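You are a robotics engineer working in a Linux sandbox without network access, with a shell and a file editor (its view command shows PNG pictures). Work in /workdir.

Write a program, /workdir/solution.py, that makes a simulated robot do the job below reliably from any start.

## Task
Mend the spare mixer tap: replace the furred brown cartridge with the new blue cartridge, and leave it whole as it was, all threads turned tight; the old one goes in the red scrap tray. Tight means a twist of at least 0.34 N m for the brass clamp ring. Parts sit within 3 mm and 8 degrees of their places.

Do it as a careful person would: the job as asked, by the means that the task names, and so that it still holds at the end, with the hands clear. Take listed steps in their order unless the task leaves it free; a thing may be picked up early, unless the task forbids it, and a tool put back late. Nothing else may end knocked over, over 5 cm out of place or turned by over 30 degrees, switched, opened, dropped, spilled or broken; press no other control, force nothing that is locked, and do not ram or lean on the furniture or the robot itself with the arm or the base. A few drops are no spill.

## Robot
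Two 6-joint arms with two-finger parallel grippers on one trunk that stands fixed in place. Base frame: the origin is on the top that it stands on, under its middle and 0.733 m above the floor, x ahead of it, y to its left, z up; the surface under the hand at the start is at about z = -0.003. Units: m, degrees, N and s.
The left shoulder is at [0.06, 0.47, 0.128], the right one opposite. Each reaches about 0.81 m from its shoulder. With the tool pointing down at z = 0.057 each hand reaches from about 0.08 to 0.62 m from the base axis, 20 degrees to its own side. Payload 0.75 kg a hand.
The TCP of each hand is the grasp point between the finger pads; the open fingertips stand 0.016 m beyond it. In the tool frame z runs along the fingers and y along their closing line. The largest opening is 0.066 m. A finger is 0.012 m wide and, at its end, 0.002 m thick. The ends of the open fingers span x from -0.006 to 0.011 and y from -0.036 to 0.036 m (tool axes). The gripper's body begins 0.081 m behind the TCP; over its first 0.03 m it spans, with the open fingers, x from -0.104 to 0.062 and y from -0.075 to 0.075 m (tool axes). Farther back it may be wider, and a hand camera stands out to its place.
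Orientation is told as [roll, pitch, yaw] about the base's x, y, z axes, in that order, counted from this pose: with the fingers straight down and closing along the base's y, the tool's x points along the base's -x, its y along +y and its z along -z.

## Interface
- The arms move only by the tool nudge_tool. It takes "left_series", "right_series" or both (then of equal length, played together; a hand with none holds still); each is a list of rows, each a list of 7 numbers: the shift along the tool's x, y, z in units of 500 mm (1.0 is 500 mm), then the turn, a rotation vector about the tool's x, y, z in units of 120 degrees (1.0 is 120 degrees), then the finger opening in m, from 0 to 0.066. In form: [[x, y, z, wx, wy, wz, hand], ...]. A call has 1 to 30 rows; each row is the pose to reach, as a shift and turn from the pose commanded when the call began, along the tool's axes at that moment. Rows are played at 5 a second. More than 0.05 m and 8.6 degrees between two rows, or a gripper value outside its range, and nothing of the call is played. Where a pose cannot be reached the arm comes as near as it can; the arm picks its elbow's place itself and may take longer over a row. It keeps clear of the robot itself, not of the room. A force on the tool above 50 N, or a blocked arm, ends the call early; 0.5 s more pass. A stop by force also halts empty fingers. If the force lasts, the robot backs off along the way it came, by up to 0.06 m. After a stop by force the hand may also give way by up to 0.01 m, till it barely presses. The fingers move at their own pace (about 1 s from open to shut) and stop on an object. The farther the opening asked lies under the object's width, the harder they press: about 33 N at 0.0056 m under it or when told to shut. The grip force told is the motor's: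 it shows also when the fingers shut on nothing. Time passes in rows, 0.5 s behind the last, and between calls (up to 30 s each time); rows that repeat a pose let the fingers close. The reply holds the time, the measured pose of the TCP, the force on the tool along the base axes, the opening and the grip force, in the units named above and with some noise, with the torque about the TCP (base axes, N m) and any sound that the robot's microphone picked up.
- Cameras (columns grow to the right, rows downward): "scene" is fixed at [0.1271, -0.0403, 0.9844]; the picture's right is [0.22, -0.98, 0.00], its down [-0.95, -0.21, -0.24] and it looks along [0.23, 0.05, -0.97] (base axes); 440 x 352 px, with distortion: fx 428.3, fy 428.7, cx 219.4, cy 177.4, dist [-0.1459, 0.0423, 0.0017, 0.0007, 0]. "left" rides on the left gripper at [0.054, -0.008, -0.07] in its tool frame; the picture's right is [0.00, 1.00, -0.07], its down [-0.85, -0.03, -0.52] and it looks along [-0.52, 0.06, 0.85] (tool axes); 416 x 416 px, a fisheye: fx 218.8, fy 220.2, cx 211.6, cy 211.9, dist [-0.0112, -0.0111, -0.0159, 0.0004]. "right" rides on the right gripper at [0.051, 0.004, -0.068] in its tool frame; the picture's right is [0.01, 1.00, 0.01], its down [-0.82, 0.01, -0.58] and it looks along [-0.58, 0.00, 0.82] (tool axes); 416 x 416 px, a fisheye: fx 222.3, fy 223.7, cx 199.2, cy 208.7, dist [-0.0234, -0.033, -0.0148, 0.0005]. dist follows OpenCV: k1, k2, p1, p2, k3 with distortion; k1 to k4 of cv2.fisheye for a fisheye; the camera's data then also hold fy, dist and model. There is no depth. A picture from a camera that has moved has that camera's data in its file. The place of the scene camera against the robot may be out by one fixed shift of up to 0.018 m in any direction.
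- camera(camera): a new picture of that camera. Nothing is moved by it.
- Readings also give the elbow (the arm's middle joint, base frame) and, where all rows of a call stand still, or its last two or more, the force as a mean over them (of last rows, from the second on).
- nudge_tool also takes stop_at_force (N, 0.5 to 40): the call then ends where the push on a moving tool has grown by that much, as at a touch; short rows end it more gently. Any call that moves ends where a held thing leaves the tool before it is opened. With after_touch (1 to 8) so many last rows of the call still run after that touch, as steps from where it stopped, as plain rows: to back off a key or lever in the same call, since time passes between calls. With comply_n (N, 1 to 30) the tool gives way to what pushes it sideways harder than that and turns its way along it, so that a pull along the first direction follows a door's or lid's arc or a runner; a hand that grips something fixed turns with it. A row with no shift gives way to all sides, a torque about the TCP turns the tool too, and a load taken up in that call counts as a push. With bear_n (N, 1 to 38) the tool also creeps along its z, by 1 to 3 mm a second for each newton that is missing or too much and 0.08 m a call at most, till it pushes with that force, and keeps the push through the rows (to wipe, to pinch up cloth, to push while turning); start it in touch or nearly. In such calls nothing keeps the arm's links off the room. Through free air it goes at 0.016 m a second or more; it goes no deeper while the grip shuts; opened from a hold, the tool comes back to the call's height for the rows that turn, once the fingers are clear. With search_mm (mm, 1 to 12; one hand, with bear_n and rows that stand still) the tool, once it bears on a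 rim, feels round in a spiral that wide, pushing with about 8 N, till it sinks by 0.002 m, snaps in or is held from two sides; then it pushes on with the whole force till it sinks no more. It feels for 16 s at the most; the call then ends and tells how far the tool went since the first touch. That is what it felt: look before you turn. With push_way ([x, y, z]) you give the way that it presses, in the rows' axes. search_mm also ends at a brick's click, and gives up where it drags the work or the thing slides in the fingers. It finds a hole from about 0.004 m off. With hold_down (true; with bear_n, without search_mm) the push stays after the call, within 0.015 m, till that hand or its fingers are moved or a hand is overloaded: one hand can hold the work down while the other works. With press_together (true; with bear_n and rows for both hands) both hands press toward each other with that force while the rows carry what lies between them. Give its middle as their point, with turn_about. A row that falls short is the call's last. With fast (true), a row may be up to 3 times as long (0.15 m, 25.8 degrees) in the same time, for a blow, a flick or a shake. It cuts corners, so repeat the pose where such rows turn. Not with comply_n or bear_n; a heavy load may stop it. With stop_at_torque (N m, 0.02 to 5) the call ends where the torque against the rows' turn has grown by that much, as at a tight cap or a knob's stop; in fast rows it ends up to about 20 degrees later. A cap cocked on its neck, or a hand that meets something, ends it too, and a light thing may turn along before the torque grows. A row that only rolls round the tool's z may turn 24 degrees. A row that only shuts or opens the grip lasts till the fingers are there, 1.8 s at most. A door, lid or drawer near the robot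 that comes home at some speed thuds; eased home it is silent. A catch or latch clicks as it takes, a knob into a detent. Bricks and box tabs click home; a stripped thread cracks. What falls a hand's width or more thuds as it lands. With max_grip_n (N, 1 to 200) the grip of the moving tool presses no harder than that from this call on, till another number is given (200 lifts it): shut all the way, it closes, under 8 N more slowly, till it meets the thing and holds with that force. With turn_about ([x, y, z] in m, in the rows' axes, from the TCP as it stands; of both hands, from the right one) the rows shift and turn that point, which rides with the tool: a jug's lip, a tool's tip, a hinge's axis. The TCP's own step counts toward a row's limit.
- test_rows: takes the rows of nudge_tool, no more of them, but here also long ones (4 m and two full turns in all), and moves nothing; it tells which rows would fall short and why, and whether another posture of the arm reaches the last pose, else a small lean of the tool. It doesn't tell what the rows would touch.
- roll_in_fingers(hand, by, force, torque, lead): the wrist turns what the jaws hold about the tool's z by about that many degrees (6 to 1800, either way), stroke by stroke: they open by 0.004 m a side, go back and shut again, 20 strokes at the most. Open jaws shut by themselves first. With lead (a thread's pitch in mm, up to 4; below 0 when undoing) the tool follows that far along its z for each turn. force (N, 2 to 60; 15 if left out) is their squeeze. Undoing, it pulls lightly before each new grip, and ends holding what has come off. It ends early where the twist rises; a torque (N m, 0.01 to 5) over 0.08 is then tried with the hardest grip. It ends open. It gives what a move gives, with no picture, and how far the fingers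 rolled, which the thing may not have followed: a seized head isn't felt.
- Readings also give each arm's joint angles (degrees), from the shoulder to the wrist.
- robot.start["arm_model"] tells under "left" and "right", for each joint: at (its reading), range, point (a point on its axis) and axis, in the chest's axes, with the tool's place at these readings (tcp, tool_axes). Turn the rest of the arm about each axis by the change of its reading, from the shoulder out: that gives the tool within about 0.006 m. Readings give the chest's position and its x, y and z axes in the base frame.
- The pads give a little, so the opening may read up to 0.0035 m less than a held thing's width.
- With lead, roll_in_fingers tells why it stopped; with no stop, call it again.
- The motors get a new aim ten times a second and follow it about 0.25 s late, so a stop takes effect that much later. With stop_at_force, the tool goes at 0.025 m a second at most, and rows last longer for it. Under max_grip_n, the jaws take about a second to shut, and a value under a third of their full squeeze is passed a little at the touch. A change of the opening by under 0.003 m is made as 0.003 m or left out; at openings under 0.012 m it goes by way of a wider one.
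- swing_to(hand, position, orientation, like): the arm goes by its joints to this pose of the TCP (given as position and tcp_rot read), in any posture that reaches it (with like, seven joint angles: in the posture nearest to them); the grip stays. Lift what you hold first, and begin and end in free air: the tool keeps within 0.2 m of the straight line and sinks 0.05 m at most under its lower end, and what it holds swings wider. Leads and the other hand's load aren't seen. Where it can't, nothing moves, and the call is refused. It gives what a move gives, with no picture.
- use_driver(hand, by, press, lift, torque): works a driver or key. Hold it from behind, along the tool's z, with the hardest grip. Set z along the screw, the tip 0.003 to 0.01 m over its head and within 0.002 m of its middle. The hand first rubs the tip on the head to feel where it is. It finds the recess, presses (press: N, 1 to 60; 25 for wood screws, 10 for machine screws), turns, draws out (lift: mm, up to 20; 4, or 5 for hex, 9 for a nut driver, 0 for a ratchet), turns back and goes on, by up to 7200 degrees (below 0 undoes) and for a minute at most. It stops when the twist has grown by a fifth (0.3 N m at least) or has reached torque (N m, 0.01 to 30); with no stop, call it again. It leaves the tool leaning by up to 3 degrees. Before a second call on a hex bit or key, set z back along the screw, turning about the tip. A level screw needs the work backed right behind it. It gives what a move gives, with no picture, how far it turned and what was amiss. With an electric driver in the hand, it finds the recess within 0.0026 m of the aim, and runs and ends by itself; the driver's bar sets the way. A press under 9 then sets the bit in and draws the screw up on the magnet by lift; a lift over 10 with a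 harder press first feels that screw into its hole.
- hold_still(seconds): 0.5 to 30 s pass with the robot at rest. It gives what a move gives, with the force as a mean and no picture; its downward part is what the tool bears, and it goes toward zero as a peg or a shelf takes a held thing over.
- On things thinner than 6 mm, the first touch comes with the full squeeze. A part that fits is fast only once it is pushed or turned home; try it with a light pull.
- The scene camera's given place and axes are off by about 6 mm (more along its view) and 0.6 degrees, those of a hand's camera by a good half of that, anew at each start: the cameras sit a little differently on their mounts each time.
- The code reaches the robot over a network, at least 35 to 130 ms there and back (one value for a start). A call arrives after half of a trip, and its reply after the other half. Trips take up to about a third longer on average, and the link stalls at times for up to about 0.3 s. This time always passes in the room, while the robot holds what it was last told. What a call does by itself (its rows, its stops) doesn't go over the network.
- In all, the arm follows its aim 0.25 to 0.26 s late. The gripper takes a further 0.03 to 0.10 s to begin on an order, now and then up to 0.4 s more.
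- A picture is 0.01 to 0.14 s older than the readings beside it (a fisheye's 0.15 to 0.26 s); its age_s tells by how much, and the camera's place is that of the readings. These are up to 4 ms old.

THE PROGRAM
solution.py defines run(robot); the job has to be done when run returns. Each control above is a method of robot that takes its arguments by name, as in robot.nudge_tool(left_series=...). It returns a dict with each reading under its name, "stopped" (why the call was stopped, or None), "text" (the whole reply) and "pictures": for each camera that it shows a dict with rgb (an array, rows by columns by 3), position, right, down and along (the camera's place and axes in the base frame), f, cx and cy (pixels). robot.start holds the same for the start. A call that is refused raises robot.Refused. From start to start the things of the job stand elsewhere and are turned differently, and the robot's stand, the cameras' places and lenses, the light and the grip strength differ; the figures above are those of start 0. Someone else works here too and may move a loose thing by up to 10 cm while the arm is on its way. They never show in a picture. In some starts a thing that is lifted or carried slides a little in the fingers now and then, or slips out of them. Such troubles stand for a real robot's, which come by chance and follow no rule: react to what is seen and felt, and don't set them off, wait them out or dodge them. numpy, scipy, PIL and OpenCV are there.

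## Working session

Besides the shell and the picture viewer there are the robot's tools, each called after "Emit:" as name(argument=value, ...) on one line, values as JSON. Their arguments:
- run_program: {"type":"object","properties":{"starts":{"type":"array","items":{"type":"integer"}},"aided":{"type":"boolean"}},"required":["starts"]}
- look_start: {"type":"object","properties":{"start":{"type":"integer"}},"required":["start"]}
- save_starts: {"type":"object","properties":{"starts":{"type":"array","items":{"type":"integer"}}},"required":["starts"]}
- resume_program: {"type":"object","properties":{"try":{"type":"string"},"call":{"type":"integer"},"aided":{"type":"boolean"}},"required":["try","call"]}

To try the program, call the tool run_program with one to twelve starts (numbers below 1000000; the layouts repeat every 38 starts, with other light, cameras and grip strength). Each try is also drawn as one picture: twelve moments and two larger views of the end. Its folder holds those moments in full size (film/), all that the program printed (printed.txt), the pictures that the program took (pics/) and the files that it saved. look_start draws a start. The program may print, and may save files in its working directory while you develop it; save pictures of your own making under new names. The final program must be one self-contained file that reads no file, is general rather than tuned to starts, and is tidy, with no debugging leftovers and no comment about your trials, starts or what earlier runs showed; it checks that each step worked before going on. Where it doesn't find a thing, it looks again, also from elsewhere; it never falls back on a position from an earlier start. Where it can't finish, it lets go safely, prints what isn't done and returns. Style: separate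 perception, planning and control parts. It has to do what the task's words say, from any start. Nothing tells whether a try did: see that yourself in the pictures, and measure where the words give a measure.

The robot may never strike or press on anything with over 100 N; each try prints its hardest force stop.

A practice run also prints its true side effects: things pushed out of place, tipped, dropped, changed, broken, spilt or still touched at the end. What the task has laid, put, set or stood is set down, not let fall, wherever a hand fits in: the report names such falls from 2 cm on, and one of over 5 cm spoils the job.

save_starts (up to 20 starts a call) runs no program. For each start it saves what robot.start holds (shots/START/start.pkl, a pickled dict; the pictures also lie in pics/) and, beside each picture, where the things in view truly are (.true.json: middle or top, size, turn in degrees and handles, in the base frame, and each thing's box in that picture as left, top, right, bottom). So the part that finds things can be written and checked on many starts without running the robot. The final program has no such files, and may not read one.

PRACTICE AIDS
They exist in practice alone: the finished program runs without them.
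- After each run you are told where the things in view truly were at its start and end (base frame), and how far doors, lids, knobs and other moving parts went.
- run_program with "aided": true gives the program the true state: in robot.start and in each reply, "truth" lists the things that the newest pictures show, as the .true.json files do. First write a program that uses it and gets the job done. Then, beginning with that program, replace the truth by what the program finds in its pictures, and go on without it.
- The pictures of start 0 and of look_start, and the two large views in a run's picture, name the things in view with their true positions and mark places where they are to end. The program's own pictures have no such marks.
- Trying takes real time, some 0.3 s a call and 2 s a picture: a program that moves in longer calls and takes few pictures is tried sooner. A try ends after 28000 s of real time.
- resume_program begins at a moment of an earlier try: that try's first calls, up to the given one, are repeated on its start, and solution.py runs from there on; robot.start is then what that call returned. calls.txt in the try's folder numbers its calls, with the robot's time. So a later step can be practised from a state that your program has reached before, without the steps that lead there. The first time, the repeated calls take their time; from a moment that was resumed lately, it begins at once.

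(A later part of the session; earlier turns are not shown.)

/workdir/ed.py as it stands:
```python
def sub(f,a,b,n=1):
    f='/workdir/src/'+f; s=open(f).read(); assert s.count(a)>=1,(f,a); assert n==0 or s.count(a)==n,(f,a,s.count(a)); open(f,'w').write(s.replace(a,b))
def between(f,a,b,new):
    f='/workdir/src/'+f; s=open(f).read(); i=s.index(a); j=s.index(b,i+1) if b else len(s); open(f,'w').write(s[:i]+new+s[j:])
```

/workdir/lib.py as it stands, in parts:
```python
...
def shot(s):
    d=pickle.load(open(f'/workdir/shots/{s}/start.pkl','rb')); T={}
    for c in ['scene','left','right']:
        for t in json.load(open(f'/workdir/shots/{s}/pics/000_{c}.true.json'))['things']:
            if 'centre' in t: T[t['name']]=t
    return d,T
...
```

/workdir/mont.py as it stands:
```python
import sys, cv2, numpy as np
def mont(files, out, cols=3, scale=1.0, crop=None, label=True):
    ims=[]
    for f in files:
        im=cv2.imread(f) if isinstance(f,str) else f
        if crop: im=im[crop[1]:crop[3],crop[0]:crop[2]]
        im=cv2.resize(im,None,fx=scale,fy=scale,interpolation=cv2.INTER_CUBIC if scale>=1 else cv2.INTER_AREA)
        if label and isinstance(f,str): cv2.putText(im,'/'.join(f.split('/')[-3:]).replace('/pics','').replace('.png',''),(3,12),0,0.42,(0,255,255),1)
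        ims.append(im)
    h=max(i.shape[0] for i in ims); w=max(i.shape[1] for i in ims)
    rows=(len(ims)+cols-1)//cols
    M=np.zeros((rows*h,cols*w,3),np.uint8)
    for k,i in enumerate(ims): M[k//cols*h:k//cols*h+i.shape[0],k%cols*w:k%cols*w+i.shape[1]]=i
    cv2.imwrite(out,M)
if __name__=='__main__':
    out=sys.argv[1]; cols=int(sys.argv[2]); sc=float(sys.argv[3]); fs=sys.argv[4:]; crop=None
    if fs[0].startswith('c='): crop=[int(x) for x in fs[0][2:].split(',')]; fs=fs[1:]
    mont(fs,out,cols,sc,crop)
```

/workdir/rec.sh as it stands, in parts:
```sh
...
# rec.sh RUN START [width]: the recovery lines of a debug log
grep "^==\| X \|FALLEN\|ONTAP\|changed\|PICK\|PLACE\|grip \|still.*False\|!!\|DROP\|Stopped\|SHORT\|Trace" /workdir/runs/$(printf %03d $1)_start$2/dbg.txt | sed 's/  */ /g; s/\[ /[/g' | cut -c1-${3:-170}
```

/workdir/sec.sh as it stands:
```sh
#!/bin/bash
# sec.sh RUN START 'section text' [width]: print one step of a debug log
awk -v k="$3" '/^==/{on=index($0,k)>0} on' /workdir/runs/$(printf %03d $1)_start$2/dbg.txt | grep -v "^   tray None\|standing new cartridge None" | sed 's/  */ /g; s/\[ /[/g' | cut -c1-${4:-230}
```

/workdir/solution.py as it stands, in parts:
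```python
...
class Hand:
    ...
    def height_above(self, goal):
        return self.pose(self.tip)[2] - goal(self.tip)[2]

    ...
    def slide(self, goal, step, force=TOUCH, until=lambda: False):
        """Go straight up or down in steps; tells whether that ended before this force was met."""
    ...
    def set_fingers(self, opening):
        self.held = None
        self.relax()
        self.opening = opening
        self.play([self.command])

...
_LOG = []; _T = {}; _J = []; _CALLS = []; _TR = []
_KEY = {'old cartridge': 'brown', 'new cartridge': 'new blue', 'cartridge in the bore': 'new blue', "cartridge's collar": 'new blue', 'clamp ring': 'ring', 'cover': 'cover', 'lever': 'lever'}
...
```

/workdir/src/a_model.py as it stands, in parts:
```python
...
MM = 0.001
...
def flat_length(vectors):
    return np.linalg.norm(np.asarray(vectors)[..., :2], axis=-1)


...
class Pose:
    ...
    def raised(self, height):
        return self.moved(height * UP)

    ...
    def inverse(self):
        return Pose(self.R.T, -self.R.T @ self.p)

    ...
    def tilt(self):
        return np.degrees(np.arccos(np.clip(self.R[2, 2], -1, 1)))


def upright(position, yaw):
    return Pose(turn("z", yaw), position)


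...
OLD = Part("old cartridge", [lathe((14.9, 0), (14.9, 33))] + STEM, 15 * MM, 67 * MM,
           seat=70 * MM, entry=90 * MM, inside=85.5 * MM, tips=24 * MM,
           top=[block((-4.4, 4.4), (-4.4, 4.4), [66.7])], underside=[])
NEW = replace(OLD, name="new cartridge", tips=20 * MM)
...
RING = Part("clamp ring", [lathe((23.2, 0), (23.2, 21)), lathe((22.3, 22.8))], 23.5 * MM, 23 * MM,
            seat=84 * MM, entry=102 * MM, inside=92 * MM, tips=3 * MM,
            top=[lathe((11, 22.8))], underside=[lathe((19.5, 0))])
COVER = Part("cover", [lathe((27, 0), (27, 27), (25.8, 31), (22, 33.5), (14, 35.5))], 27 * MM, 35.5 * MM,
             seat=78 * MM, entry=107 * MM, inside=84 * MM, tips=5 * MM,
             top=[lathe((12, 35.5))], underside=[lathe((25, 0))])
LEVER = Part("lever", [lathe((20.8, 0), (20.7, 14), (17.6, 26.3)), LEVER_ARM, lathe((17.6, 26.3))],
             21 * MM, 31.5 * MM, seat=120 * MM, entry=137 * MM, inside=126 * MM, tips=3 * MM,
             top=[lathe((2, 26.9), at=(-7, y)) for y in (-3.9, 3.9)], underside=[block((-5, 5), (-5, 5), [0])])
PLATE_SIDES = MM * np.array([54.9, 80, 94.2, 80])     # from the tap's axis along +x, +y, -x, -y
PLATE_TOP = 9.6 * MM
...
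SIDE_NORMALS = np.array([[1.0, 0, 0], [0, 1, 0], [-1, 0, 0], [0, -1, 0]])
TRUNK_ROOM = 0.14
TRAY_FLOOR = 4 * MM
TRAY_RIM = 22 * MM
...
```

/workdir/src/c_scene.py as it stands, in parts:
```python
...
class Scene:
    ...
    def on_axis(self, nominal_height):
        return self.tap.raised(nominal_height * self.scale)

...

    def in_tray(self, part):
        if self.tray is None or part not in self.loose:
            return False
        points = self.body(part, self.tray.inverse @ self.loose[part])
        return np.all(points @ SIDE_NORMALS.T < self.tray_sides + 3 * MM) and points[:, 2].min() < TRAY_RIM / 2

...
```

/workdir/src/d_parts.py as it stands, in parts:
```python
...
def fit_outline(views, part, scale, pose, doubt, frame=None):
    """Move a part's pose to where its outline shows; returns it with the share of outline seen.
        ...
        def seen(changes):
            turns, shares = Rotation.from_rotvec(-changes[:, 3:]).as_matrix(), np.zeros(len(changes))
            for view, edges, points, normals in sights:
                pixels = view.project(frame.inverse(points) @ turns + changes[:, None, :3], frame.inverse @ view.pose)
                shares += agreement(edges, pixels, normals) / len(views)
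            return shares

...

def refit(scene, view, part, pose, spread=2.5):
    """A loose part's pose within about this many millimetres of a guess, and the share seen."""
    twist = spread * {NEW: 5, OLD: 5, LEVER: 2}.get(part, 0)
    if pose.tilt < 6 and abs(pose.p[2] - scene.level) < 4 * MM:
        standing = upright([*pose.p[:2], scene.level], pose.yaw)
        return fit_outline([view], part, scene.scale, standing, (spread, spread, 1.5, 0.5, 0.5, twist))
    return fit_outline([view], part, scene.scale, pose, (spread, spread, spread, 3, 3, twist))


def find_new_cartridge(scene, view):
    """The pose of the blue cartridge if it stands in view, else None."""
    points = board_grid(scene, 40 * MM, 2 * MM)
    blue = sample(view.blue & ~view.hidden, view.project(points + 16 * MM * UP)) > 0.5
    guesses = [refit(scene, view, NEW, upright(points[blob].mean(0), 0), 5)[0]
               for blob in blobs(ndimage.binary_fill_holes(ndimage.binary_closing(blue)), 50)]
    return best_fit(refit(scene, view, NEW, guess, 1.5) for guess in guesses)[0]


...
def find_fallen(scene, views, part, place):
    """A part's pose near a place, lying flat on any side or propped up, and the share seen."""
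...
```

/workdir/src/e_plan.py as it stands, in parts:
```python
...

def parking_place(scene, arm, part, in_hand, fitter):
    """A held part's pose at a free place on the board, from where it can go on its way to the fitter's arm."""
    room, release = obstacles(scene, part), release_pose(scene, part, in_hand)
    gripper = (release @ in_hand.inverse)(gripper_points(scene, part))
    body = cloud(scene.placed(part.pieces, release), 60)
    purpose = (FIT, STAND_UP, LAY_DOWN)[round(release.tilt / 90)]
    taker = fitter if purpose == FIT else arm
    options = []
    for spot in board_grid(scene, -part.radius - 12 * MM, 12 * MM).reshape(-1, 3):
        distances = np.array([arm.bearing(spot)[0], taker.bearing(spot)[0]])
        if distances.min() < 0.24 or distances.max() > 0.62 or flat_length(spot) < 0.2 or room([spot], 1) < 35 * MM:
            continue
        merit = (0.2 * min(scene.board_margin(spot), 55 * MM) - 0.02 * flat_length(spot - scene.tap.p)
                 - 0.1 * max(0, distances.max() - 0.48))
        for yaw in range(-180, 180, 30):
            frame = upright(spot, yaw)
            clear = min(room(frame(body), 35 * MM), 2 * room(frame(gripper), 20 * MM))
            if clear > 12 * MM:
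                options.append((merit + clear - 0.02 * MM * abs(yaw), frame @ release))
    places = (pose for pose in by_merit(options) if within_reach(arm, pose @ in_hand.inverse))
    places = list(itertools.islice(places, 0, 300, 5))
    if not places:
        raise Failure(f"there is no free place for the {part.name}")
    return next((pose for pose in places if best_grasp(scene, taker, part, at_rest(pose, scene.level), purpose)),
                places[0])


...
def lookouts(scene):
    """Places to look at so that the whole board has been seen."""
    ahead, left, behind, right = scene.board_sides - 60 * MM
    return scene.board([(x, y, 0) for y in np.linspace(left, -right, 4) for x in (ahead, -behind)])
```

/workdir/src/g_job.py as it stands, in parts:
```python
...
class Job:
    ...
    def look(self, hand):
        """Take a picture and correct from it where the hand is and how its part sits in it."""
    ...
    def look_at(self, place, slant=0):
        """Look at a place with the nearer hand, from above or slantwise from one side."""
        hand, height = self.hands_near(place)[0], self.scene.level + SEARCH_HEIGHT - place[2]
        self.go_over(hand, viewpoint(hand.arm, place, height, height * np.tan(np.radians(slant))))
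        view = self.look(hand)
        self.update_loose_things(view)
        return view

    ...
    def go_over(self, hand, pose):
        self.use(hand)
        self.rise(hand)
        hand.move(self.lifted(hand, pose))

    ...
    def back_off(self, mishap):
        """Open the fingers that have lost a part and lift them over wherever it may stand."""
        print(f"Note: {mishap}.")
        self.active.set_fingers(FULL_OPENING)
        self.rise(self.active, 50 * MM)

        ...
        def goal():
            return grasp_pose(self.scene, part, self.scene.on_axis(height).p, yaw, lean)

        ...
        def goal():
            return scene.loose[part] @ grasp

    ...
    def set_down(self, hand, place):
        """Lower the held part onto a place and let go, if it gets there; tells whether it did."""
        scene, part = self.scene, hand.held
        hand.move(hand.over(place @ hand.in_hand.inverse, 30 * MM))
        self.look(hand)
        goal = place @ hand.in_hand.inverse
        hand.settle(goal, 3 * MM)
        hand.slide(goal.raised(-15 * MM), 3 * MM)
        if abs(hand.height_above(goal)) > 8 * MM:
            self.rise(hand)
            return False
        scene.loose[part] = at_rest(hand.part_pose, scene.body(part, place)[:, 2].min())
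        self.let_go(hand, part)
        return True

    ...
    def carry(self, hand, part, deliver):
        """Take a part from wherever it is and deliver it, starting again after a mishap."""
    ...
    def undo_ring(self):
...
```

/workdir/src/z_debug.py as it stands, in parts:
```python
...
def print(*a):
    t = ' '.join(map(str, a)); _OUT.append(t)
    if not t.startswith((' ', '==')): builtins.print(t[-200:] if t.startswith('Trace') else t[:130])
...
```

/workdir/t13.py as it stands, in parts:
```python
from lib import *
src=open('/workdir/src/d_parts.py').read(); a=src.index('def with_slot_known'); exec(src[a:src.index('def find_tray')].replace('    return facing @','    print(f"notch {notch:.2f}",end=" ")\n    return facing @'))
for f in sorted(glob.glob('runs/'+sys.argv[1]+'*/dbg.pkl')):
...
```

```bash
cd /workdir && ./sec.sh 40 3 'lay the clamp' 260 | tail -50
```

```text
 look#36 c395 r d[0.5 -1. -0.2][-0.2 0.2 -0.1] tap[0.1 -0. ]-0.1 [124 52]/[128 52] 
 slide c408 True n8 r0.55 to 125 xs[-0.6 -0.1] dev1.7 el-0.0: 146.8/-0.3 143.7/0.2 131.6/-0.5 126.6/-0.6 124.3/-0.8 F[-17.1, -25.5, -8.7]
 look#37 c410 r d[-0. 0. -0.1][0. 0. 0.1] tap[0.1 -0. ]0.1 [114 33]/[114 33] 
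 slide c416 True n6 r0.55 to 99 xs[-0.6 -0. ] dev2.1 el0.4: 115.9/-0.3 111.6/-0.4 106.2/-0.4 101.0/-0.2 98.0/-0.2 F[5.9, 7.8, 6.6]
 look#38 c418 r d[0.1 -0.1 -0.4][-0. 0. -0.] tap[0.1 0. ]-0.1 [102 18]/[102 18] 
 grip clamp ring True w45.6 ratio 0.982 [1.7 -0. 20.8] TRUE centre [-0. 3.2 106.3] y30 t18
 slide c423 True n3 r0.55 to 101 xs[-0.6 -0. ] dev0.1 el-0.5: 95.4/-3.4 95.7/-3.8 105.1/-3.3 F[-4.2, -4.4, -9.7]
 slide c428 True n5 r0.55 to 123 xs[-0.6 -0. ] dev2.2 el-0.7: 108.1/-3.3 110.1/-3.5 114.0/-3.6 121.7/-3.1 124.8/-2.9 F[19.3, 28.9, 5.0]
 slide c436 True n8 r0.55 to 165 xs[-0.4 -0. ] dev1.7 el0.2: 143.9/-3.3 146.2/-3.6 154.0/-3.3 161.8/-2.9 165.5/-2.8 F[20.1, 29.5, 8.0]
 look#39 c438 r d[0.4 -0.3 0.1][-0. 0.1 -0. ] tap[0. -0.2]-0.0 held 0.21 d[0.3 -1.5 6. ] [121 42]/[122 42] | [1.8 1.7 165.5] y-0.8 t10.4 TRUE [1.3 1.4 158.4] y28 t7
 PLACE [-151.7 -61.8 0. ] y-52.7 t0.0 [74.7 18.9 107.6 -16.9 44.5 145.1] 1.5s
 look#40 c442 r d[-0.2 -0.7 -1.1][0. 0.1 -0. ] tap[0.4 0.2]0.1 held 0.26 d[1.1 -1.8 4.9] [58 40]/[65 40] | [-152.6 -62.5 164.5] y-52.9 t0.2 TRUE centre [-152.9 -65.3 169. ] y-24 t16
 new [48.7 122. 0.2] y7.7 t0.1 TRUE [48.6 122.5 -0. ] y-72 t0 0.42 0.43
 look#41 c445 r d[-0.6 -0.1 -0.2][0. -0. 0.2] tap[0.1 0.1]-0.0 held 0.26 d[1.2 -1.8 4.9] [56 15]/[61 15] | [-151.8 -63.1 29.8] y-52.8 t1.8 TRUE centre [-151.9 -65.1 35.4] y-24 t18
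 slide c453 False n8 r0.44 to -15 xs[-0.4 -0. ] dev2.1 el-0.0: 29.4/-0.1 24.3/-0.4 20.7/-0.4 18.1/-0.3 16.3/-0.2 13.3/-0.2 11.7/0.0 11.7/0.4 F[0.7, -4.3, 9.8]
 PLACE [-152.3 -62.1 0. ] y-52.7 t0.0 [74.7 19. 107.1 -17. 44.9 145.1] 1.5s
 look#42 c457 r d[0.4 -0.4 0.1][-0. 0. -0.1] tap[0. 0.1]0.2 held 0.25 d[0.9 -1.2 5.5] [59 39]/[65 39] | [-153.6 -62.8 165.7] y-52.8 t0.4 TRUE centre [-153.9 -65.4 170. ] y-24 t16
 new [49.3 122. -0.1] y-2.1 t0.1 TRUE [48.6 122.5 -0. ] y-72 t0 0.42 0.41
 look#43 c460 r d[-0.5 0. -0.2][0.1 0. 0.1] tap[0.1 0.1]-0.0 held 0.26 d[1.1 -1.9 5. ] [56 15]/[63 16] | [-151.2 -63. 31. ] y-53.0 t1.7 TRUE centre [-151.9 -65.1 36.4] y-24 t18
 slide c468 False n8 r0.44 to -15 xs[-0.4 -0. ] dev2.0 el0.0: 30.2/-0.2 27.8/-0.1 24.6/-0.1 20.8/-0.2 17.0/-0.3 14.1/-0.2 11.7/-0.1 11.7/0.3 F[-3.7, -5.5, 9.3]
 PLACE [-152.6 -61.7 0. ] y-53.0 t0.0 [74.7 19.1 107. -17. 45. 145.1] 1.6s
 look#44 c472 r d[0.4 -0.3 0.1][-0. -0. -0.1] tap[-0. -0.]0.1 held 0.28 d[1. -1.9 5. ] [58 39]/[65 39] | [-152.9 -62.9 165.2] y-53.2 t0.2 TRUE centre [-152.9 -65.3 170. ] y-24 t16
 new [49.3 122.1 0.2] y-1.9 t0.0 TRUE [48.6 122.5 -0. ] y-72 t0 0.43 0.43
 look#45 c475 r d[-0.1 -0.1 -0.3][-0. 0.1 0.2] tap[0.1 0.1]-0.1 held 0.25 d[1.3 -1.7 4.7] [55 12]/[61 15] | [-152.9 -62. 30.3] y-53.1 t1.9 TRUE centre [-153.2 -63.3 35.4] y-24 t18
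 slide c483 False n8 r0.44 to -15 xs[-0.4 0.1] dev1.5 el-0.0: 28.8/-0.2 26.3/-0.1 22.9/-0.2 19.2/-0.2 16.2/-0.2 14.2/-0.1 12.0/-0.0 11.9/0.4 F[-1.8, -8.0, 7.8]
 PLACE [-152.7 -61.7 0. ] y-53.0 t0.0 [74.8 19.1 106.9 -17.1 45. 145.4] 1.6s
 look#46 c487 r d[0.3 0. 0.4][0. -0.1 -0.2] tap[0. -0.1]0.1 held 0.28 d[0.9 -2. 5. ] [57 39]/[64 39] | [-152.1 -62.1 164. ] y-53.3 t0.1 TRUE centre [-152. -64.1 169. ] y-25 t16
 new [49.3 122. 0. ] y2.0 t0.0 TRUE [48.6 122.5 -0. ] y-72 t0 0.44 0.43
 look#47 c490 r d[-0.3 0.2 -0.3][0. 0.1 0.1] tap[0. 0.1]-0.2 held 0.26 d[1. -1.9 5.1] [58 15]/[64 15] | [-151.7 -60.9 29.7] y-53.2 t1.8 TRUE centre [-152.3 -62.1 35.4] y-25 t17
 slide c498 False n8 r0.44 to -15 xs[-0.4 0.1] dev1.7 el0.0: 29.0/-0.1 25.6/-0.1 22.8/-0.1 19.3/-0.2 16.3/-0.1 12.6/-0.2 11.7/0.1 11.7/0.4 F[-1.8, -3.9, 9.3]
Stopped because the clamp ring could not be set down. Not done: lay the clamp ring aside, put the old cartridge in the tray, put in the new cartridge, turn the new cartridge onto its key, put on the clamp ring, tighten the clamp ring, put on the cover, put on 
 PLACE [-152.6 -61.9 0. ] y-52.9 t0.0 [74.8 19.2 106.9 -17.1 45. 145.3] 1.5s
 look#48 c502 r d[0.3 -0.1 0.8][-0. -0.1 -0.1] tap[-0. -0.]0.2 held 0.29 d[0.9 -2. 4.9] [57 38]/[64 38] | [-153.1 -62.9 166.8] y-53.3 t0.3 TRUE centre [-152.9 -65.3 171. ] y-25 t16
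 new [49.4 122.2 -0.2] y1.1 t0.1 TRUE [48.6 122.5 -0. ] y-72 t0 0.44 0.44
 look#49 c505 r d[-0.8 0.1 -0.4][0. 0.1 0.1] tap[0.1 0.1]-0.1 held 0.25 d[0.9 -1.7 5.6] [55 13]/[61 15] | [-152.4 -62. 31. ] y-53.1 t1.7 TRUE centre [-152.2 -63.1 36.4] y-30 t17
 slide c513 False n8 r0.44 to -15 xs[-0.4 0.1] dev2.3 el0.1: 29.5/-0.2 26.1/-0.2 23.3/-0.2 20.5/-0.2 16.5/-0.3 12.4/-0.4 11.8/0.0 11.4/0.4 F[-5.5, -10.7, 9.9]
 PLACE [-152.7 -61.9 0. ] y-52.9 t0.0 [74.7 19.2 106.9 -17.1 45.1 145.2] 1.4s
 look#50 c517 r d[1. -0.7 -0. ][-0.1 0. -0.1] tap[-0. -0.1]0.2 held 0.26 d[-0.2 -1.7 5.3] [62 37]/[68 38] | [-150.6 -63.7 165. ] y-53.2 t0.2 TRUE centre [-149.6 -66.9 170. ] y-32 t17
 new [49.2 121.8 0.1] y-2.4 t0.0 TRUE [48.6 122.5 -0. ] y-72 t0 0.43 0.43
 look#51 c520 r d[-0.2 -0.3 -0.9][0.2 -0. 0.1] tap[0.1 0.1]-0.0 held 0.27 d[-0.6 -1.9 5.5] [54 14]/[60 15] | [-152.9 -62.2 29.8] y-53.2 t2.0 TRUE centre [-153. -64.3 35.4] y-33 t17
 slide c528 False n8 r0.44 to -15 xs[-0.4 0.1] dev1.1 el0.0: 28.4/-0.2 24.6/-0.2 22.1/-0.1 18.8/-0.2 15.5/-0.2 12.7/-0.1 11.7/0.1 11.6/0.5 F[-0.9, -5.0, 9.5]
 PLACE [-153. -61.6 0. ] y-23.1 t0.0 [70.7 16.8 110.8 -6.3 37.4 104.5] 1.6s
 look#52 c532 r d[1.3 0.1 -0.3][0. -0.1 -0. ] tap[0. 0.]0.0 held 0.27 d[-1. -1.6 6. ] [44 66]/[44 67] | [-150.9 -62.4 166.3] y-23.4 t0.2 TRUE centre [-149.9 -64.9 171. ] y-3 t16
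 new [49.1 122. 0.2] y-3.4 t0.1 TRUE [48.6 122.5 -0. ] y-72 t0 0.42 0.41
 look#53 c535 r d[-1.6 -0.1 -0.4][-0. -0.1 0.1] tap[-0.1 -0. ]0.3 held 0.30 d[-0.7 -2. 5.7] [61 27]/[70 27] | [-155.2 -61.5 23.1] y-23.1 t2.1 TRUE centre [-154.2 -63.4 35.4] y-3 t18
 slide c544 False n8 r0.44 to -15 xs[-0.4 0.1] dev2.0 el0.0: 23.0/-0.1 20.3/-0.1 16.4/-0.2 13.1/-0.1 9.5/-0.2 6.8/-0.2 5.1/-0.0 5.0/0.4 F[-0.3, -3.5, 12.3]
 slide c549 True n3 r0.44 to 36 xs[-0.2 0.1] dev2.3 el0.1: 25.6/-2.2 31.0/-2.3 36.2/-2.3 F[0.8, 5.2, -7.7]
 look#54 c551 r d[0. -0.1 -0.3][0.1 0. -0.1] tap[-0.3 0. ]-0.1 [72 29]/[96 29] 
 still clamp ring True [-150.4 -59.5 -1.2] y-23.4 t0.2 TRUE [-148.6 -59.6 -0.5] y-4 t0 0.66
 END calls 554 pics 55 t 701.2
```

```bash
cd /workdir && ./sec.sh 40 15 'put on the lever' 260 | head -60
```

```text
== put on the lever (call 1059, t 1164.0, cpu 32)
 look#88 c1064 r d[0.6 0.9 -1.7][0.2 -0. 0.1] tap[-0. 0.7]0.6 [83 79]/[85 90] 
 still lever True [-100.3 -139. -13.7] y-15.3 t7.1 TRUE [-103.1 -142.1 -0.5] y-14 t0 0.36 0.40
 PICK right lever spin -0 slant 0 [43.3 9.6 123.5 -9. 39.2 45.4]
 look#89 c1069 r d[0.6 -1.5 0.7][-0.1 0. 0.1] tap[0.2 -0.2]-0.1 [93 62]/[93 62] 
 still lever True [-98.4 -144.2 -14.7] y-14.5 t8.5 TRUE [-103.1 -142.1 -0.5] y-14 t0 0.47
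 look#90 c1072 r d[-0.9 0.5 1.1][0. -0.1 0.2] tap[0. 0.]0.0 [21 20]/[25 20] 
 still lever True [-95.9 -144.6 -9.8] y-14.0 t5.6 TRUE [-103.1 -142.1 -0.5] y-14 t0 0.52
 slide c1081 False n7 r0.36 to -7 xs[-0.2 0.2] dev1.2 el0.0: 25.9/0.1 20.2/0.0 15.3/0.0 9.9/-0.0 5.3/0.1 0.5/0.1 -0.1/0.9 F[-9.5, -8.4, 16.0]
 slide c1088 True n5 r0.36 to 29 xs[-0.2 0.2] dev1.4 el0.0: 5.8/-2.0 13.0/-2.0 20.6/-2.0 27.7/-2.0 30.0/-1.9 F[3.6, 3.1, -8.0]
 look#91 c1092 r d[0.1 1.4 -1.9][0.1 0.1 -0.1] tap[-0.2 0.3]0.2 [91 81]/[91 90] 
 still lever True [-100.1 -140.6 -12.8] y-15.7 t9.8 TRUE [-103.1 -142.1 -0.5] y-14 t0 0.46
 PICK right lever spin -0 slant 0 [46. 9.4 123.9 -16.7 39. 53.9]
 look#92 c1097 r d[1.1 -1.6 1.1][-0.1 -0.1 0.1] tap[0.1 -0. ]-0.1 [101 54]/[101 55] 
 still lever True [-98. -145.1 -14. ] y-14.8 t10.8 TRUE [-103.1 -142.1 -0.5] y-14 t0 0.51
 look#93 c1100 r d[-0.7 0.4 0.8][0. -0.1 0.1] tap[0. 0.]0.0 [23 19]/[27 19] 
 still lever True [-96.8 -144.9 -9.2] y-14.0 t6.0 TRUE [-103.1 -142.1 -0.5] y-14 t0 0.52
 slide c1110 False n7 r0.36 to -7 xs[-0.2 0.2] dev1.7 el-0.0: 25.9/0.1 20.1/-0.0 14.7/-0.0 9.8/0.0 4.4/-0.1 0.1/0.1 -0.3/0.9 F[-10.9, -9.3, 17.0]
 slide c1116 True n4 r0.35 to 28 xs[-0.2 0.2] dev1.8 el-0.1: 5.3/-2.0 12.8/-2.0 20.3/-2.0 28.4/-1.8 F[3.0, 2.7, -8.0]
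 look#94 c1120 r d[-0.3 1.4 -1.5][0.1 0.1 -0.1] tap[-0.1 0.1]0.1 [89 78]/[90 90] 
 still lever True [-100.3 -140.3 -12.2] y-15.6 t10.1 TRUE [-103.1 -142.1 -0.5] y-14 t0 0.45
 PICK right lever spin -0 slant 0 [45.9 9.1 124.3 -16.4 38.4 53.6]
 look#95 c1125 r d[1.1 -1.4 0.8][-0. 0.1 0.1] tap[-0.1 -0.1]-0.1 [102 54]/[102 55] 
 still lever True [-97.7 -144.4 -13. ] y-14.6 t11.8 TRUE [-103.1 -142.1 -0.5] y-14 t0 0.49
 look#96 c1128 r d[-0.9 0.2 0.8][0. -0.1 0.1] tap[0. 0.]0.0 [22 19]/[28 19] 
 still lever True [-96.6 -145. -8.9] y-14.1 t5.9 TRUE [-103.1 -142.1 -0.5] y-14 t0 0.53
 slide c1139 False n8 r0.36 to -6 xs[-0.2 0.1] dev1.7 el0.0: 27.6/-0.1 22.3/-0.1 18.9/0.2 12.1/-0.1 7.7/0.1 1.4/-0.1 0.9/0.7 1.0/1.6 F[-10.4, -4.1, 31.2]
 slide c1145 True n4 r0.35 to 30 xs[-0.2 0.1] dev1.9 el0.0: 6.9/-2.0 14.8/-1.9 22.6/-1.9 29.1/-2.0 F[1.6, 2.5, -9.3]
 look#97 c1149 r d[-0.2 1.5 -1.8][0. 0.1 -0.2] tap[-0. 0.1]0.1 [89 80]/[90 91] 
 still lever True [-100.6 -139.8 -12. ] y-15.4 t9.7 TRUE [-103.1 -142.1 -0.5] y-14 t0 0.44
 PICK right lever spin -0 slant 0 [45.4 9.1 124.3 -15.2 38.3 52.1]
 look#98 c1154 r d[1. -1.4 0.9][-0. 0. 0.] tap[-0. -0.2]-0.1 [100 55]/[100 55] 
 still lever True [-98.8 -145.1 -13.4] y-14.9 t10.8 TRUE [-103.1 -142.1 -0.5] y-14 t0 0.52
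 look#99 c1157 r d[-0.5 -0.1 0.9][-0. -0.1 0.1] tap[0. 0.]0.0 [19 20]/[26 20] 
 still lever True [-98.3 -145.2 -8. ] y-13.4 t7.3 TRUE [-103.1 -142.1 -0.5] y-14 t0 0.51
 slide c1168 False n8 r0.35 to -5 xs[-0.2 0.2] dev2.1 el0.0: 26.8/0.0 20.7/-0.1 17.2/0.0 11.0/-0.1 7.4/0.2 1.6/0.1 0.4/0.7 0.1/1.6 F[-10.4, -7.9, 26.6]
 slide c1175 True n5 r0.35 to 29 xs[-0.2 0.2] dev1.9 el0.0: 6.3/-2.0 13.8/-2.0 20.2/-2.0 28.2/-2.0 30.0/-1.9 F[3.0, 4.0, -8.8]
 look#100 c1179 r d[-0.4 1.8 -1.7][0.1 0.1 -0. ] tap[-0. 0.2]0.1 [89 77]/[89 88] 
 still lever True [-100.2 -140.5 -10.9] y-15.8 t10.7 TRUE [-103.1 -142.1 -0.5] y-14 t0 0.45
 PICK right lever spin -0 slant 0 [46.1 8.8 124.5 -17.3 38.2 54.8]
 look#101 c1184 r d[1.4 -1.6 0.9][-0. -0. -0.] tap[0.1 -0.1]-0.1 [104 55]/[104 56] 
 still lever True [-98. -144.5 -11.9] y-14.6 t11.6 TRUE [-103.1 -142.1 -0.5] y-14 t0 0.49
 look#102 c1187 r d[-0.7 0.3 0.7][-0. -0. 0.1] tap[0. 0.]0.0 [21 20]/[27 20] 
 still lever True [-98.3 -145.1 -7.5] y-13.9 t8.1 TRUE [-103.1 -142.1 -0.5] y-14 t0 0.54
 slide c1197 False n8 r0.35 to -5 xs[-0.2 0.2] dev2.0 el0.1: 29.4/0.0 23.5/-0.1 19.8/0.2 14.4/0.1 7.7/-0.1 2.7/-0.1 0.5/0.4 -0.2/1.1 F[-4.9, -4.1, 23.0]
 slide c1203 True n4 r0.35 to 29 xs[-0.1 0.2] dev2.5 el-0.1: 5.9/-2.0 13.7/-1.9 22.1/-1.8 28.5/-1.9 F[6.1, 4.6, -7.3]
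 look#103 c1207 r d[0. 1.3 -1.3][0.1 0.1 -0.2] tap[-0.1 0.2]0.1 [90 82]/[90 92] 
 still lever True [-100.8 -140.7 -10.9] y-15.6 t9.7 TRUE [-103.1 -142.1 -0.5] y-14 t0 0.45
 PICK right lever spin -0 slant 0 [46.2 9.5 123.4 -17. 40. 54. ]
 look#104 c1212 r d[0.8 -1.5 0. ][-0. -0.1 -0.1] tap[0.1 -0.2]-0.2 [100 52]/[100 53] 
 still lever True [-98.6 -145. -12.5] y-14.7 t11.0 TRUE [-103.1 -142.1 -0.5] y-14 t0 0.49
 look#105 c1215 r d[-0.9 0.3 0.8][-0. -0.1 0.2] tap[0. 0.]0.0 [21 19]/[27 19] 
 still lever True [-97.4 -144.8 -8.8] y-14.0 t6.6 TRUE [-103.1 -142.1 -0.5] y-14 t0 0.53
 slide c1226 False n8 r0.36 to -6 xs[-0.1 0.1] dev2.0 el0.1: 26.3/-0.0 21.4/-0.0 17.1/0.1 10.6/-0.1 6.4/0.0 0.6/-0.1 0.0/0.7 -0.3/1.5 F[-5.4, -1.7, 34.5]
 slide c1232 True n4 r0.35 to 29 xs[-0.1 0.1] dev2.8 el-0.1: 5.9/-2.0 14.0/-1.8 20.6/-2.0 28.0/-1.9 F[4.6, 4.2, -6.8]
 look#106 c1236 r d[0. 1.3 -1.7][0.1 0.1 -0.2] tap[-0. 0.]0.1 [90 78]/[90 89] 
 still lever True [-100.7 -140.5 -12. ] y-15.5 t12.0 TRUE [-103.1 -142.1 -0.5] y-14 t0 0.45
 PICK right lever spin -0 slant 0 [45.9 9.7 123.3 -16.1 40. 53.1]
 look#107 c1241 r d[0.9 -1.5 1. ][-0.1 -0. 0. ] tap[-0. -0.2]-0.2 [98 54]/[98 54] 
 still lever True [-95.5 -142.4 -13.3] y-13.4 t20.6 TRUE [-103.1 -142.1 -0.5] y-14 t0 0.49
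```

```bash
cd /workdir && ./sec.sh 40 15 'take off the lever' 230 | tail -12; python - <<'E'
from lib import *
for s in (0,1,2,3,5,8,13,21):
    try: d,T=shot(s)
    except Exception as e: continue
    b=T['mixer work board']; t=T['red scrap tray']
    print(s,b['size'],b.get('foot_top_z'),t['size'],t.get('foot_top_z'))
E
grep -h "!!.*force" runs/040_*/dbg.txt | cut -c1-200
```

```text
 slide c79 True n8 r0.51 to 125 xs[0. -0.] dev2.3 el-0.7: 120.0/-3.6 120.0/-4.0 120.0/-4.3 120.1/-4.7 145.3/-2.6 F[-2.1, -1.4, -8.6]
 slide c87 True n8 r0.51 to 163 xs[-0.3 -0. ] dev0.8 el-0.4: 154.2/-2.8 155.5/-2.9 158.8/-2.8 160.5/-3.1 165.3/-2.9 F[6.4, 5.9, -2.9]
 slide c87 True n0 r0.51 to 165 xs[-0.3 -0. ] dev0.0 el0.0: 
 look#14 c89 r d[0.3 -0.2 0.6][0.2 -0.1 -0.1] tap[-0.1 -0.1]-0.1 held 0.57 d[-0.3 0.1 2.4] [114 49]/[118 53] | [3.7 1.3 163.6] y-0.4 t7.2 TRUE [1.1 -0.5 163.1] y-1 t6
 PLACE [-104.5 -143.6 0. ] y-14.5 t0.0 [41.6 12. 116.3 -5.1 53. 39.5] 2.1s
 look#15 c92 r d[0.5 0. -2.6][0. -0. 0.] tap[0.1 0.6]-0.0 held 0.61 d[-1.4 -0.3 0.6] [79 48]/[79 48] | [-103.5 -146.4 162.1] y-14.3 t2.4 TRUE [-105.9 -145.9 167.1] y-15 t2
 new [11.5 191.2 0.1] y-14.3 t0.1 TRUE [14.2 193. -0. ] y-48 t0 0.45 0.45
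 look#16 c95 r d[-1.2 0.8 1.5][0. -0. 0.3] tap[0. 0.]0.0 held 0.57 d[-0.2 -0.2 0.8] [11 27]/[24 27] | [-103.5 -143.4 34.6] y-14.5 t1.9 TRUE [-105.8 -141.8 39.9] y-15 t3
 slide c110 False n15 r0.35 to -15 xs[-0.3 0. ] dev3.6 el-0.0: 19.1/0.1 15.6/0.0 13.3/0.2 7.6/-0.3 4.7/-0.3 2.5/-0.1 -0.5/-0.1 -2.0/0.1 -3.6/0.3 -5.0/0.6 F[-5.6, -5.7, 7.6]
 slide c117 True n5 r0.35 to 30 xs[-0.2 0. ] dev1.8 el-0.0: 6.4/-2.2 14.3/-2.0 21.5/-2.0 28.7/-2.0 30.1/-2.0 F[4.8, 5.0, -7.2]
 look#17 c119 r d[-0.5 -0.2 0.3][-0. 0. -0.1] tap[0. 0.]0.0 [18 24]/[22 24] 
 still lever True [-104.5 -141.7 -4.4] y-14.2 t0.4 TRUE [-105.8 -141.8 -0.5] y-15 t0 0.47
0 [0.601, 0.29, 0.009] [-0.003, 0.007] [0.112, 0.088, 0.024] [0.007, 0.03]
1 [0.554, 0.313, 0.009] [-0.007, 0.002] [0.105, 0.085, 0.021] [0.002, 0.023]
2 [0.572, 0.322, 0.009] [-0.005, 0.004] [0.102, 0.093, 0.023] [0.004, 0.026]
3 [0.622, 0.321, 0.01] [-0.006, 0.004] [0.115, 0.096, 0.022] [0.004, 0.025]
5 [0.587, 0.309, 0.01] [-0.003, 0.006] [0.109, 0.086, 0.023] [0.006, 0.029]
8 [0.572, 0.285, 0.008] [-0.006, 0.002] [0.118, 0.092, 0.023] [0.002, 0.025]
13 [0.562, 0.297, 0.009] [-0.005, 0.004] [0.113, 0.088, 0.022] [0.004, 0.025]
21 [0.571, 0.294, 0.009] [-0.008, 0.001] [0.108, 0.091, 0.022] [0.001, 0.023]
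      !! call 737 t=817.9  stopped (right hand): the force on the tool passed its limit at 50 N (the readings are from after the stop); the commanded pose is now the measured one
      !! call 715 t=846.9  stopped (left hand): the force on the tool passed its limit at 50 N (the readings are from after the stop); the commanded pose is now the measured one
      !! call 793 t=849.9  stopped (left hand): the force on the tool passed its limit at 50 N (the readings are from after the stop); the commanded pose is now the measured one
      !! call 733 t=828.5  stopped (left hand): the force on the tool passed its limit at 50 N (the readings are from after the stop); the commanded pose is now the measured one
```

```bash
cd /workdir && for s in 7 22 24; do grep -B3 -A3 "!!.*force" runs/040_start$s/dbg.txt | sed 's/  */ /g' | cut -c1-260; echo; done
```

```text
 slide c695 True n6 r0.56 to 110 xs[-0.3 0.2] dev1.4 el0.1: 98.0/-3.1 100.7/-3.1 105.0/-2.9 108.2/-2.8 109.4/-2.7 F[14.1, -23.1, 2.3]
 settle n10 [0.5 0. ]
 grip cartridge's collar True w19.3 ratio 0.939 [-1. -0. 52.3] TRUE [-1.3 1.1 73.9] y-2 t3
 !! call 733 t=828.5 stopped (left hand): the force on the tool passed its limit at 50 N (the readings are from after the stop); the commanded pose is now the measured one
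 slide c733 False n26 r0.56 to 48 xs[-0.3 0.2] dev1.8 el-2.6: 69.5/1.4 69.4/1.2 69.4/1.5 69.4/1.5 69.4/1.6 69.4/1.8 69.3/2.2 69.3/2.3 69.1/2.7 69.5/0.0 F[-11.4, 16.7, -2.3]
 look#63 c737 l d[ 0.3 -0.1 0.1][0. 0.1 0.1] tap[-0.1 -0.1]-0.0 [93 51]/[102 51] 
 inspect new cartridge True dz0.7 y179.5 0.53 TRUE [-0.4 -0.1 69.8] y-2 t1

 slide c690 True n7 r0.45 to 109 xs[-0.2 0.2] dev0.7 el0.1: 102.9/-2.5 106.0/-2.3 106.1/-2.6 107.4/-2.6 108.5/-2.7 F[1.3, 0.1, -7.7]
 settle n6 [ 0.2 -0.1]
 grip cartridge's collar True w20.3 ratio 0.938 [ 0. -0. 53.3] TRUE [-0.3 -1.3 73. ] y-179 t0
 !! call 715 t=846.9 stopped (left hand): the force on the tool passed its limit at 50 N (the readings are from after the stop); the commanded pose is now the measured one
 slide c715 False n17 r0.45 to 49 xs[-0.2 0.3] dev0.4 el-0.0: 68.8/1.2 68.8/1.4 68.7/1.7 68.6/1.9 68.5/2.2 68.5/2.4 68.3/2.6 68.1/2.9 68.0/3.2 68.7/0.0 F[-5.5, 7.2, 0.7]
 look#62 c719 l d[0.3 0.3 0.1][0. 0.1 0.1] tap[0.1 0.1]-0.0 [103 61]/[109 61] 
 inspect new cartridge True dz-0.1 y178.5 0.56 TRUE [-1.1 -0.2 69.2] y-179 t0

 slide c769 True n3 r0.56 to 107 xs[-0.1 0. ] dev3.4 el-1.9: 100.2/-2.9 103.2/-3.2 111.1/-2.8 F[-4.6, 6.3, -8.1]
 settle n8 [ 0.1 -0.2]
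 grip cartridge's collar True w20.9 ratio 0.930 [-0.5 -0. 56.6] TRUE [ 0.3 -1.1 70.3] y1 t1
 !! call 793 t=849.9 stopped (left hand): the force on the tool passed its limit at 50 N (the readings are from after the stop); the commanded pose is now the measured one
 slide c793 False n14 r0.56 to 48 xs[-0.1 0. ] dev0.7 el1.6: 70.6/0.5 70.6/0.7 70.5/1.2 70.5/1.7 70.5/1.9 70.4/2.3 70.4/2.5 70.4/2.7 70.2/2.9 70.9/0.0 F[-13.5, 15.9, -3.7]
 look#66 c797 l d[-0. -0.3 0.3][0. 0. 0.] tap[-0.2 -0. ]0.0 [107 46]/[109 46] 
 inspect new cartridge True dz0.4 y179.5 0.55 TRUE [-0.6 -0.1 70.3] y1 t0
```

```bash
cd /workdir && cat ed.py && cp -r src src_v4 && python - <<'E'
from ed import *
sub('src/a_model.py',"TRAY_FLOOR = 4 * MM","BOARD_THICKNESS = 9 * MM\nTRAY_FLOOR = 4 * MM")
sub('src/c_scene.py','''    def in_tray(self, part):''','''    def ground(self, points):
        """The height of what lies under some points: the bench, the board, the plate or the tray's floor."""
        heights = np.full(np.shape(points)[:-1], -BOARD_THICKNESS)
        for frame, sides, top in [(self.board, self.board_sides, 0), (self.tray, self.tray_sides, TRAY_FLOOR),
                                  (self.tap, PLATE_SIDES * self.scale, PLATE_TOP * self.scale)]:
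            if frame:
                heights[(sides - frame.inverse(points) @ SIDE_NORMALS.T).min(-1) > 3 * MM] = top
        return self.level + heights

    def at_rest(self, part, pose):
        """The pose near this one in which a part lies on the ground."""
        if pose.tilt < 30 and np.ptp(self.ground(pose(part.pieces[0] * self.scale))) == 0:
            pose = upright(pose.p, pose.yaw)
        body = self.body(part, pose)
        return pose.raised((self.ground(body) - body[:, 2]).max())

    def in_tray(self, part):''')
between('src/d_parts.py','def refit(','def find_new_cartridge','''def refit(scene, view, part, pose, spread=2.5):
    """A loose part's pose within about this many millimetres of a guess, and the share seen."""
    pose = scene.at_rest(part, pose)
    rock, twist = 3 if pose.tilt > 1 else 0.5, spread * {NEW: 5, OLD: 5, LEVER: 2}.get(part, 0)
    return fit_outline([view], part, scene.scale, pose, (spread, spread, spread if rock > 1 else 1.5, rock, rock, twist))


''')
E
grep -n "at_rest" src/*.py; sed -n '/def refit/,/def find_new/p' src/d_parts.py
```

```text
def sub(f,a,b,n=1):
    f='/workdir/src/'+f; s=open(f).read(); assert s.count(a)>=1,(f,a); assert n==0 or s.count(a)==n,(f,a,s.count(a)); open(f,'w').write(s.replace(a,b))
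def between(f,a,b,new):
    f='/workdir/src/'+f; s=open(f).read(); i=s.index(a); j=s.index(b,i+1) if b else len(s); open(f,'w').write(s[:i]+new+s[j:])
src/e_plan.py:126:def at_rest(pose, level):
src/e_plan.py:154:    return next((pose for pose in places if best_grasp(scene, taker, part, at_rest(pose, scene.level), purpose)),
src/g_job.py:327:        scene.loose[part] = at_rest(hand.part_pose, scene.body(part, place)[:, 2].min())
def refit(scene, view, part, pose, spread=2.5):
    """A loose part's pose within about this many millimetres of a guess, and the share seen."""
    twist = spread * {NEW: 5, OLD: 5, LEVER: 2}.get(part, 0)
    if pose.tilt < 6 and abs(pose.p[2] - scene.level) < 4 * MM:
        standing = upright([*pose.p[:2], scene.level], pose.yaw)
        return fit_outline([view], part, scene.scale, standing, (spread, spread, 1.5, 0.5, 0.5, twist))
    return fit_outline([view], part, scene.scale, pose, (spread, spread, spread, 3, 3, twist))


def find_new_cartridge(scene, view):Traceback (most recent call last):
  File "<stdin>", line 2, in <module>
  File "/workdir/ed.py", line 2, in sub
    f='/workdir/src/'+f; s=open(f).read(); assert s.count(a)>=1,(f,a); assert n==0 or s.count(a)==n,(f,a,s.count(a)); open(f,'w').write(s.replace(a,b))
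                           ~~~~^^^
FileNotFoundError: [Errno 2] No such file or directory: '/workdir/src/src/a_model.py'
```

```bash
cd /workdir && python - <<'E'
from ed import *
sub('a_model.py',"TRAY_FLOOR = 4 * MM","BOARD_THICKNESS = 9 * MM\nTRAY_FLOOR = 4 * MM")
sub('c_scene.py','''    def in_tray(self, part):''','''    def ground(self, points):
        """The height of what lies under some points: the bench, the board, the plate or the tray's floor."""
        heights = np.full(np.shape(points)[:-1], -BOARD_THICKNESS)
        for frame, sides, top in [(self.board, self.board_sides, 0), (self.tray, self.tray_sides, TRAY_FLOOR),
                                  (self.tap, PLATE_SIDES * self.scale, PLATE_TOP * self.scale)]:
            if frame:
                heights[(sides - frame.inverse(points) @ SIDE_NORMALS.T).min(-1) > 3 * MM] = top
        return self.level + heights

    def at_rest(self, part, pose, righted=15):
        """The pose in which a part lies on the ground; on flat ground it is righted from this much tilt."""
        if pose.tilt < righted and np.ptp(self.ground(pose(part.pieces[0] * self.scale))) == 0:
            pose = upright(pose.p, pose.yaw)
        body = self.body(part, pose)
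        return pose.raised((self.ground(body) - body[:, 2]).max())

    def in_tray(self, part):''')
between('d_parts.py','def refit(','def find_new_cartridge','''def refit(scene, view, part, pose, spread=2.5):
    """A loose part's pose within about this many millimetres of a guess, and the share seen."""
    pose = scene.at_rest(part, pose)
    lift, rock = (spread, 3) if pose.tilt > 1 else (1.5, 0.5)
    twist = spread * {NEW: 5, OLD: 5, LEVER: 2}.get(part, 0)
    return fit_outline([view], part, scene.scale, pose, (spread, spread, lift, rock, rock, twist))


''')
between('e_plan.py','def at_rest(','def parking_place','')
sub('e_plan.py','at_rest(pose, scene.level), purpose','scene.at_rest(part, pose, 45), purpose')
sub('g_job.py','at_rest(hand.part_pose, scene.body(part, place)[:, 2].min())','scene.at_rest(part, hand.part_pose, 45)')
sub('g_job.py','if abs(hand.height_above(goal)) > 8 * MM:','if abs(hand.height_above(goal)) > 14 * MM:')
sub('g_job.py','hand.slide(goal.raised(-15 * MM), 3 * MM)','hand.slide(goal.raised(-18 * MM), 3 * MM)')
E
cat > dev/x7.py <<'E'
import os
_rng = np.random.default_rng(int.from_bytes(os.urandom(4), 'big'))
def _sweep(j, tag):
    for place in lookouts(j.scene):
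        j.look_at(place); _LOG[-1].update(sweep=tag)
def _x7(j):
    sc = j.scene
    _sweep(j, None)
    def drop(h):
        part = h.held
        d, a = _rng.uniform(18, 140) * MM, np.radians(_rng.uniform(60, 170)) * h.outward
        P = upright(sc.tap([d * np.cos(a), d * np.sin(a), 0]), h.pose.yaw - h.in_hand.inverse.yaw)
        j.go_over(h, P @ h.in_hand.inverse); j.look(h)
        h.set_fingers(h.width + 6 * MM); h.robot.hold_still(seconds=2); j.back_off('x')
        _sweep(j, part.name)
        t = next((t for e in _LOG[::-1][:8] for n, t in e['truth'].items() if _KEY[part.name] in n), None)
        print('X', part.name, t and (sc.tap.inverse(t['centre']) / MM, t['tilt']))
        for slant in (-20, 20): j.look_at(sc.on_axis(part.entry).p, slant); _LOG[-1].update(ontap=part.name)
        if t and flat_length(t['centre'] - sc.tap.p) < 40 * MM and t['centre'][2] > 0.07: raise SystemExit
        if t and t['centre'][2] > -0.05 and flat_length(t['centre']) > 0.15:
            place = np.array([*t['centre'][:2], sc.level])
            try: vs = [j.look_at(place, s) for s in (-20, 20)]
            except Failure: return True
            global JUST_SEEN
            JUST_SEEN = 0.15; pose = find_fallen(sc, vs, part, place)[0]; JUST_SEEN = 0.3
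            if pose: sc.loose[part] = pose
        return True
    j.carry(j.worker, LEVER, drop); j.carry(j.worker, COVER, drop); j.undo_ring(); j.carry(j.worker, RING, drop)
    j.carry(j.right, OLD, drop); j.carry(j.left, NEW, drop)
_EXPERIMENT = ('take off the lever', _x7)
E
./mk.sh d; cat dev/x7.py >> solution.py
```

```text
(no output)
```

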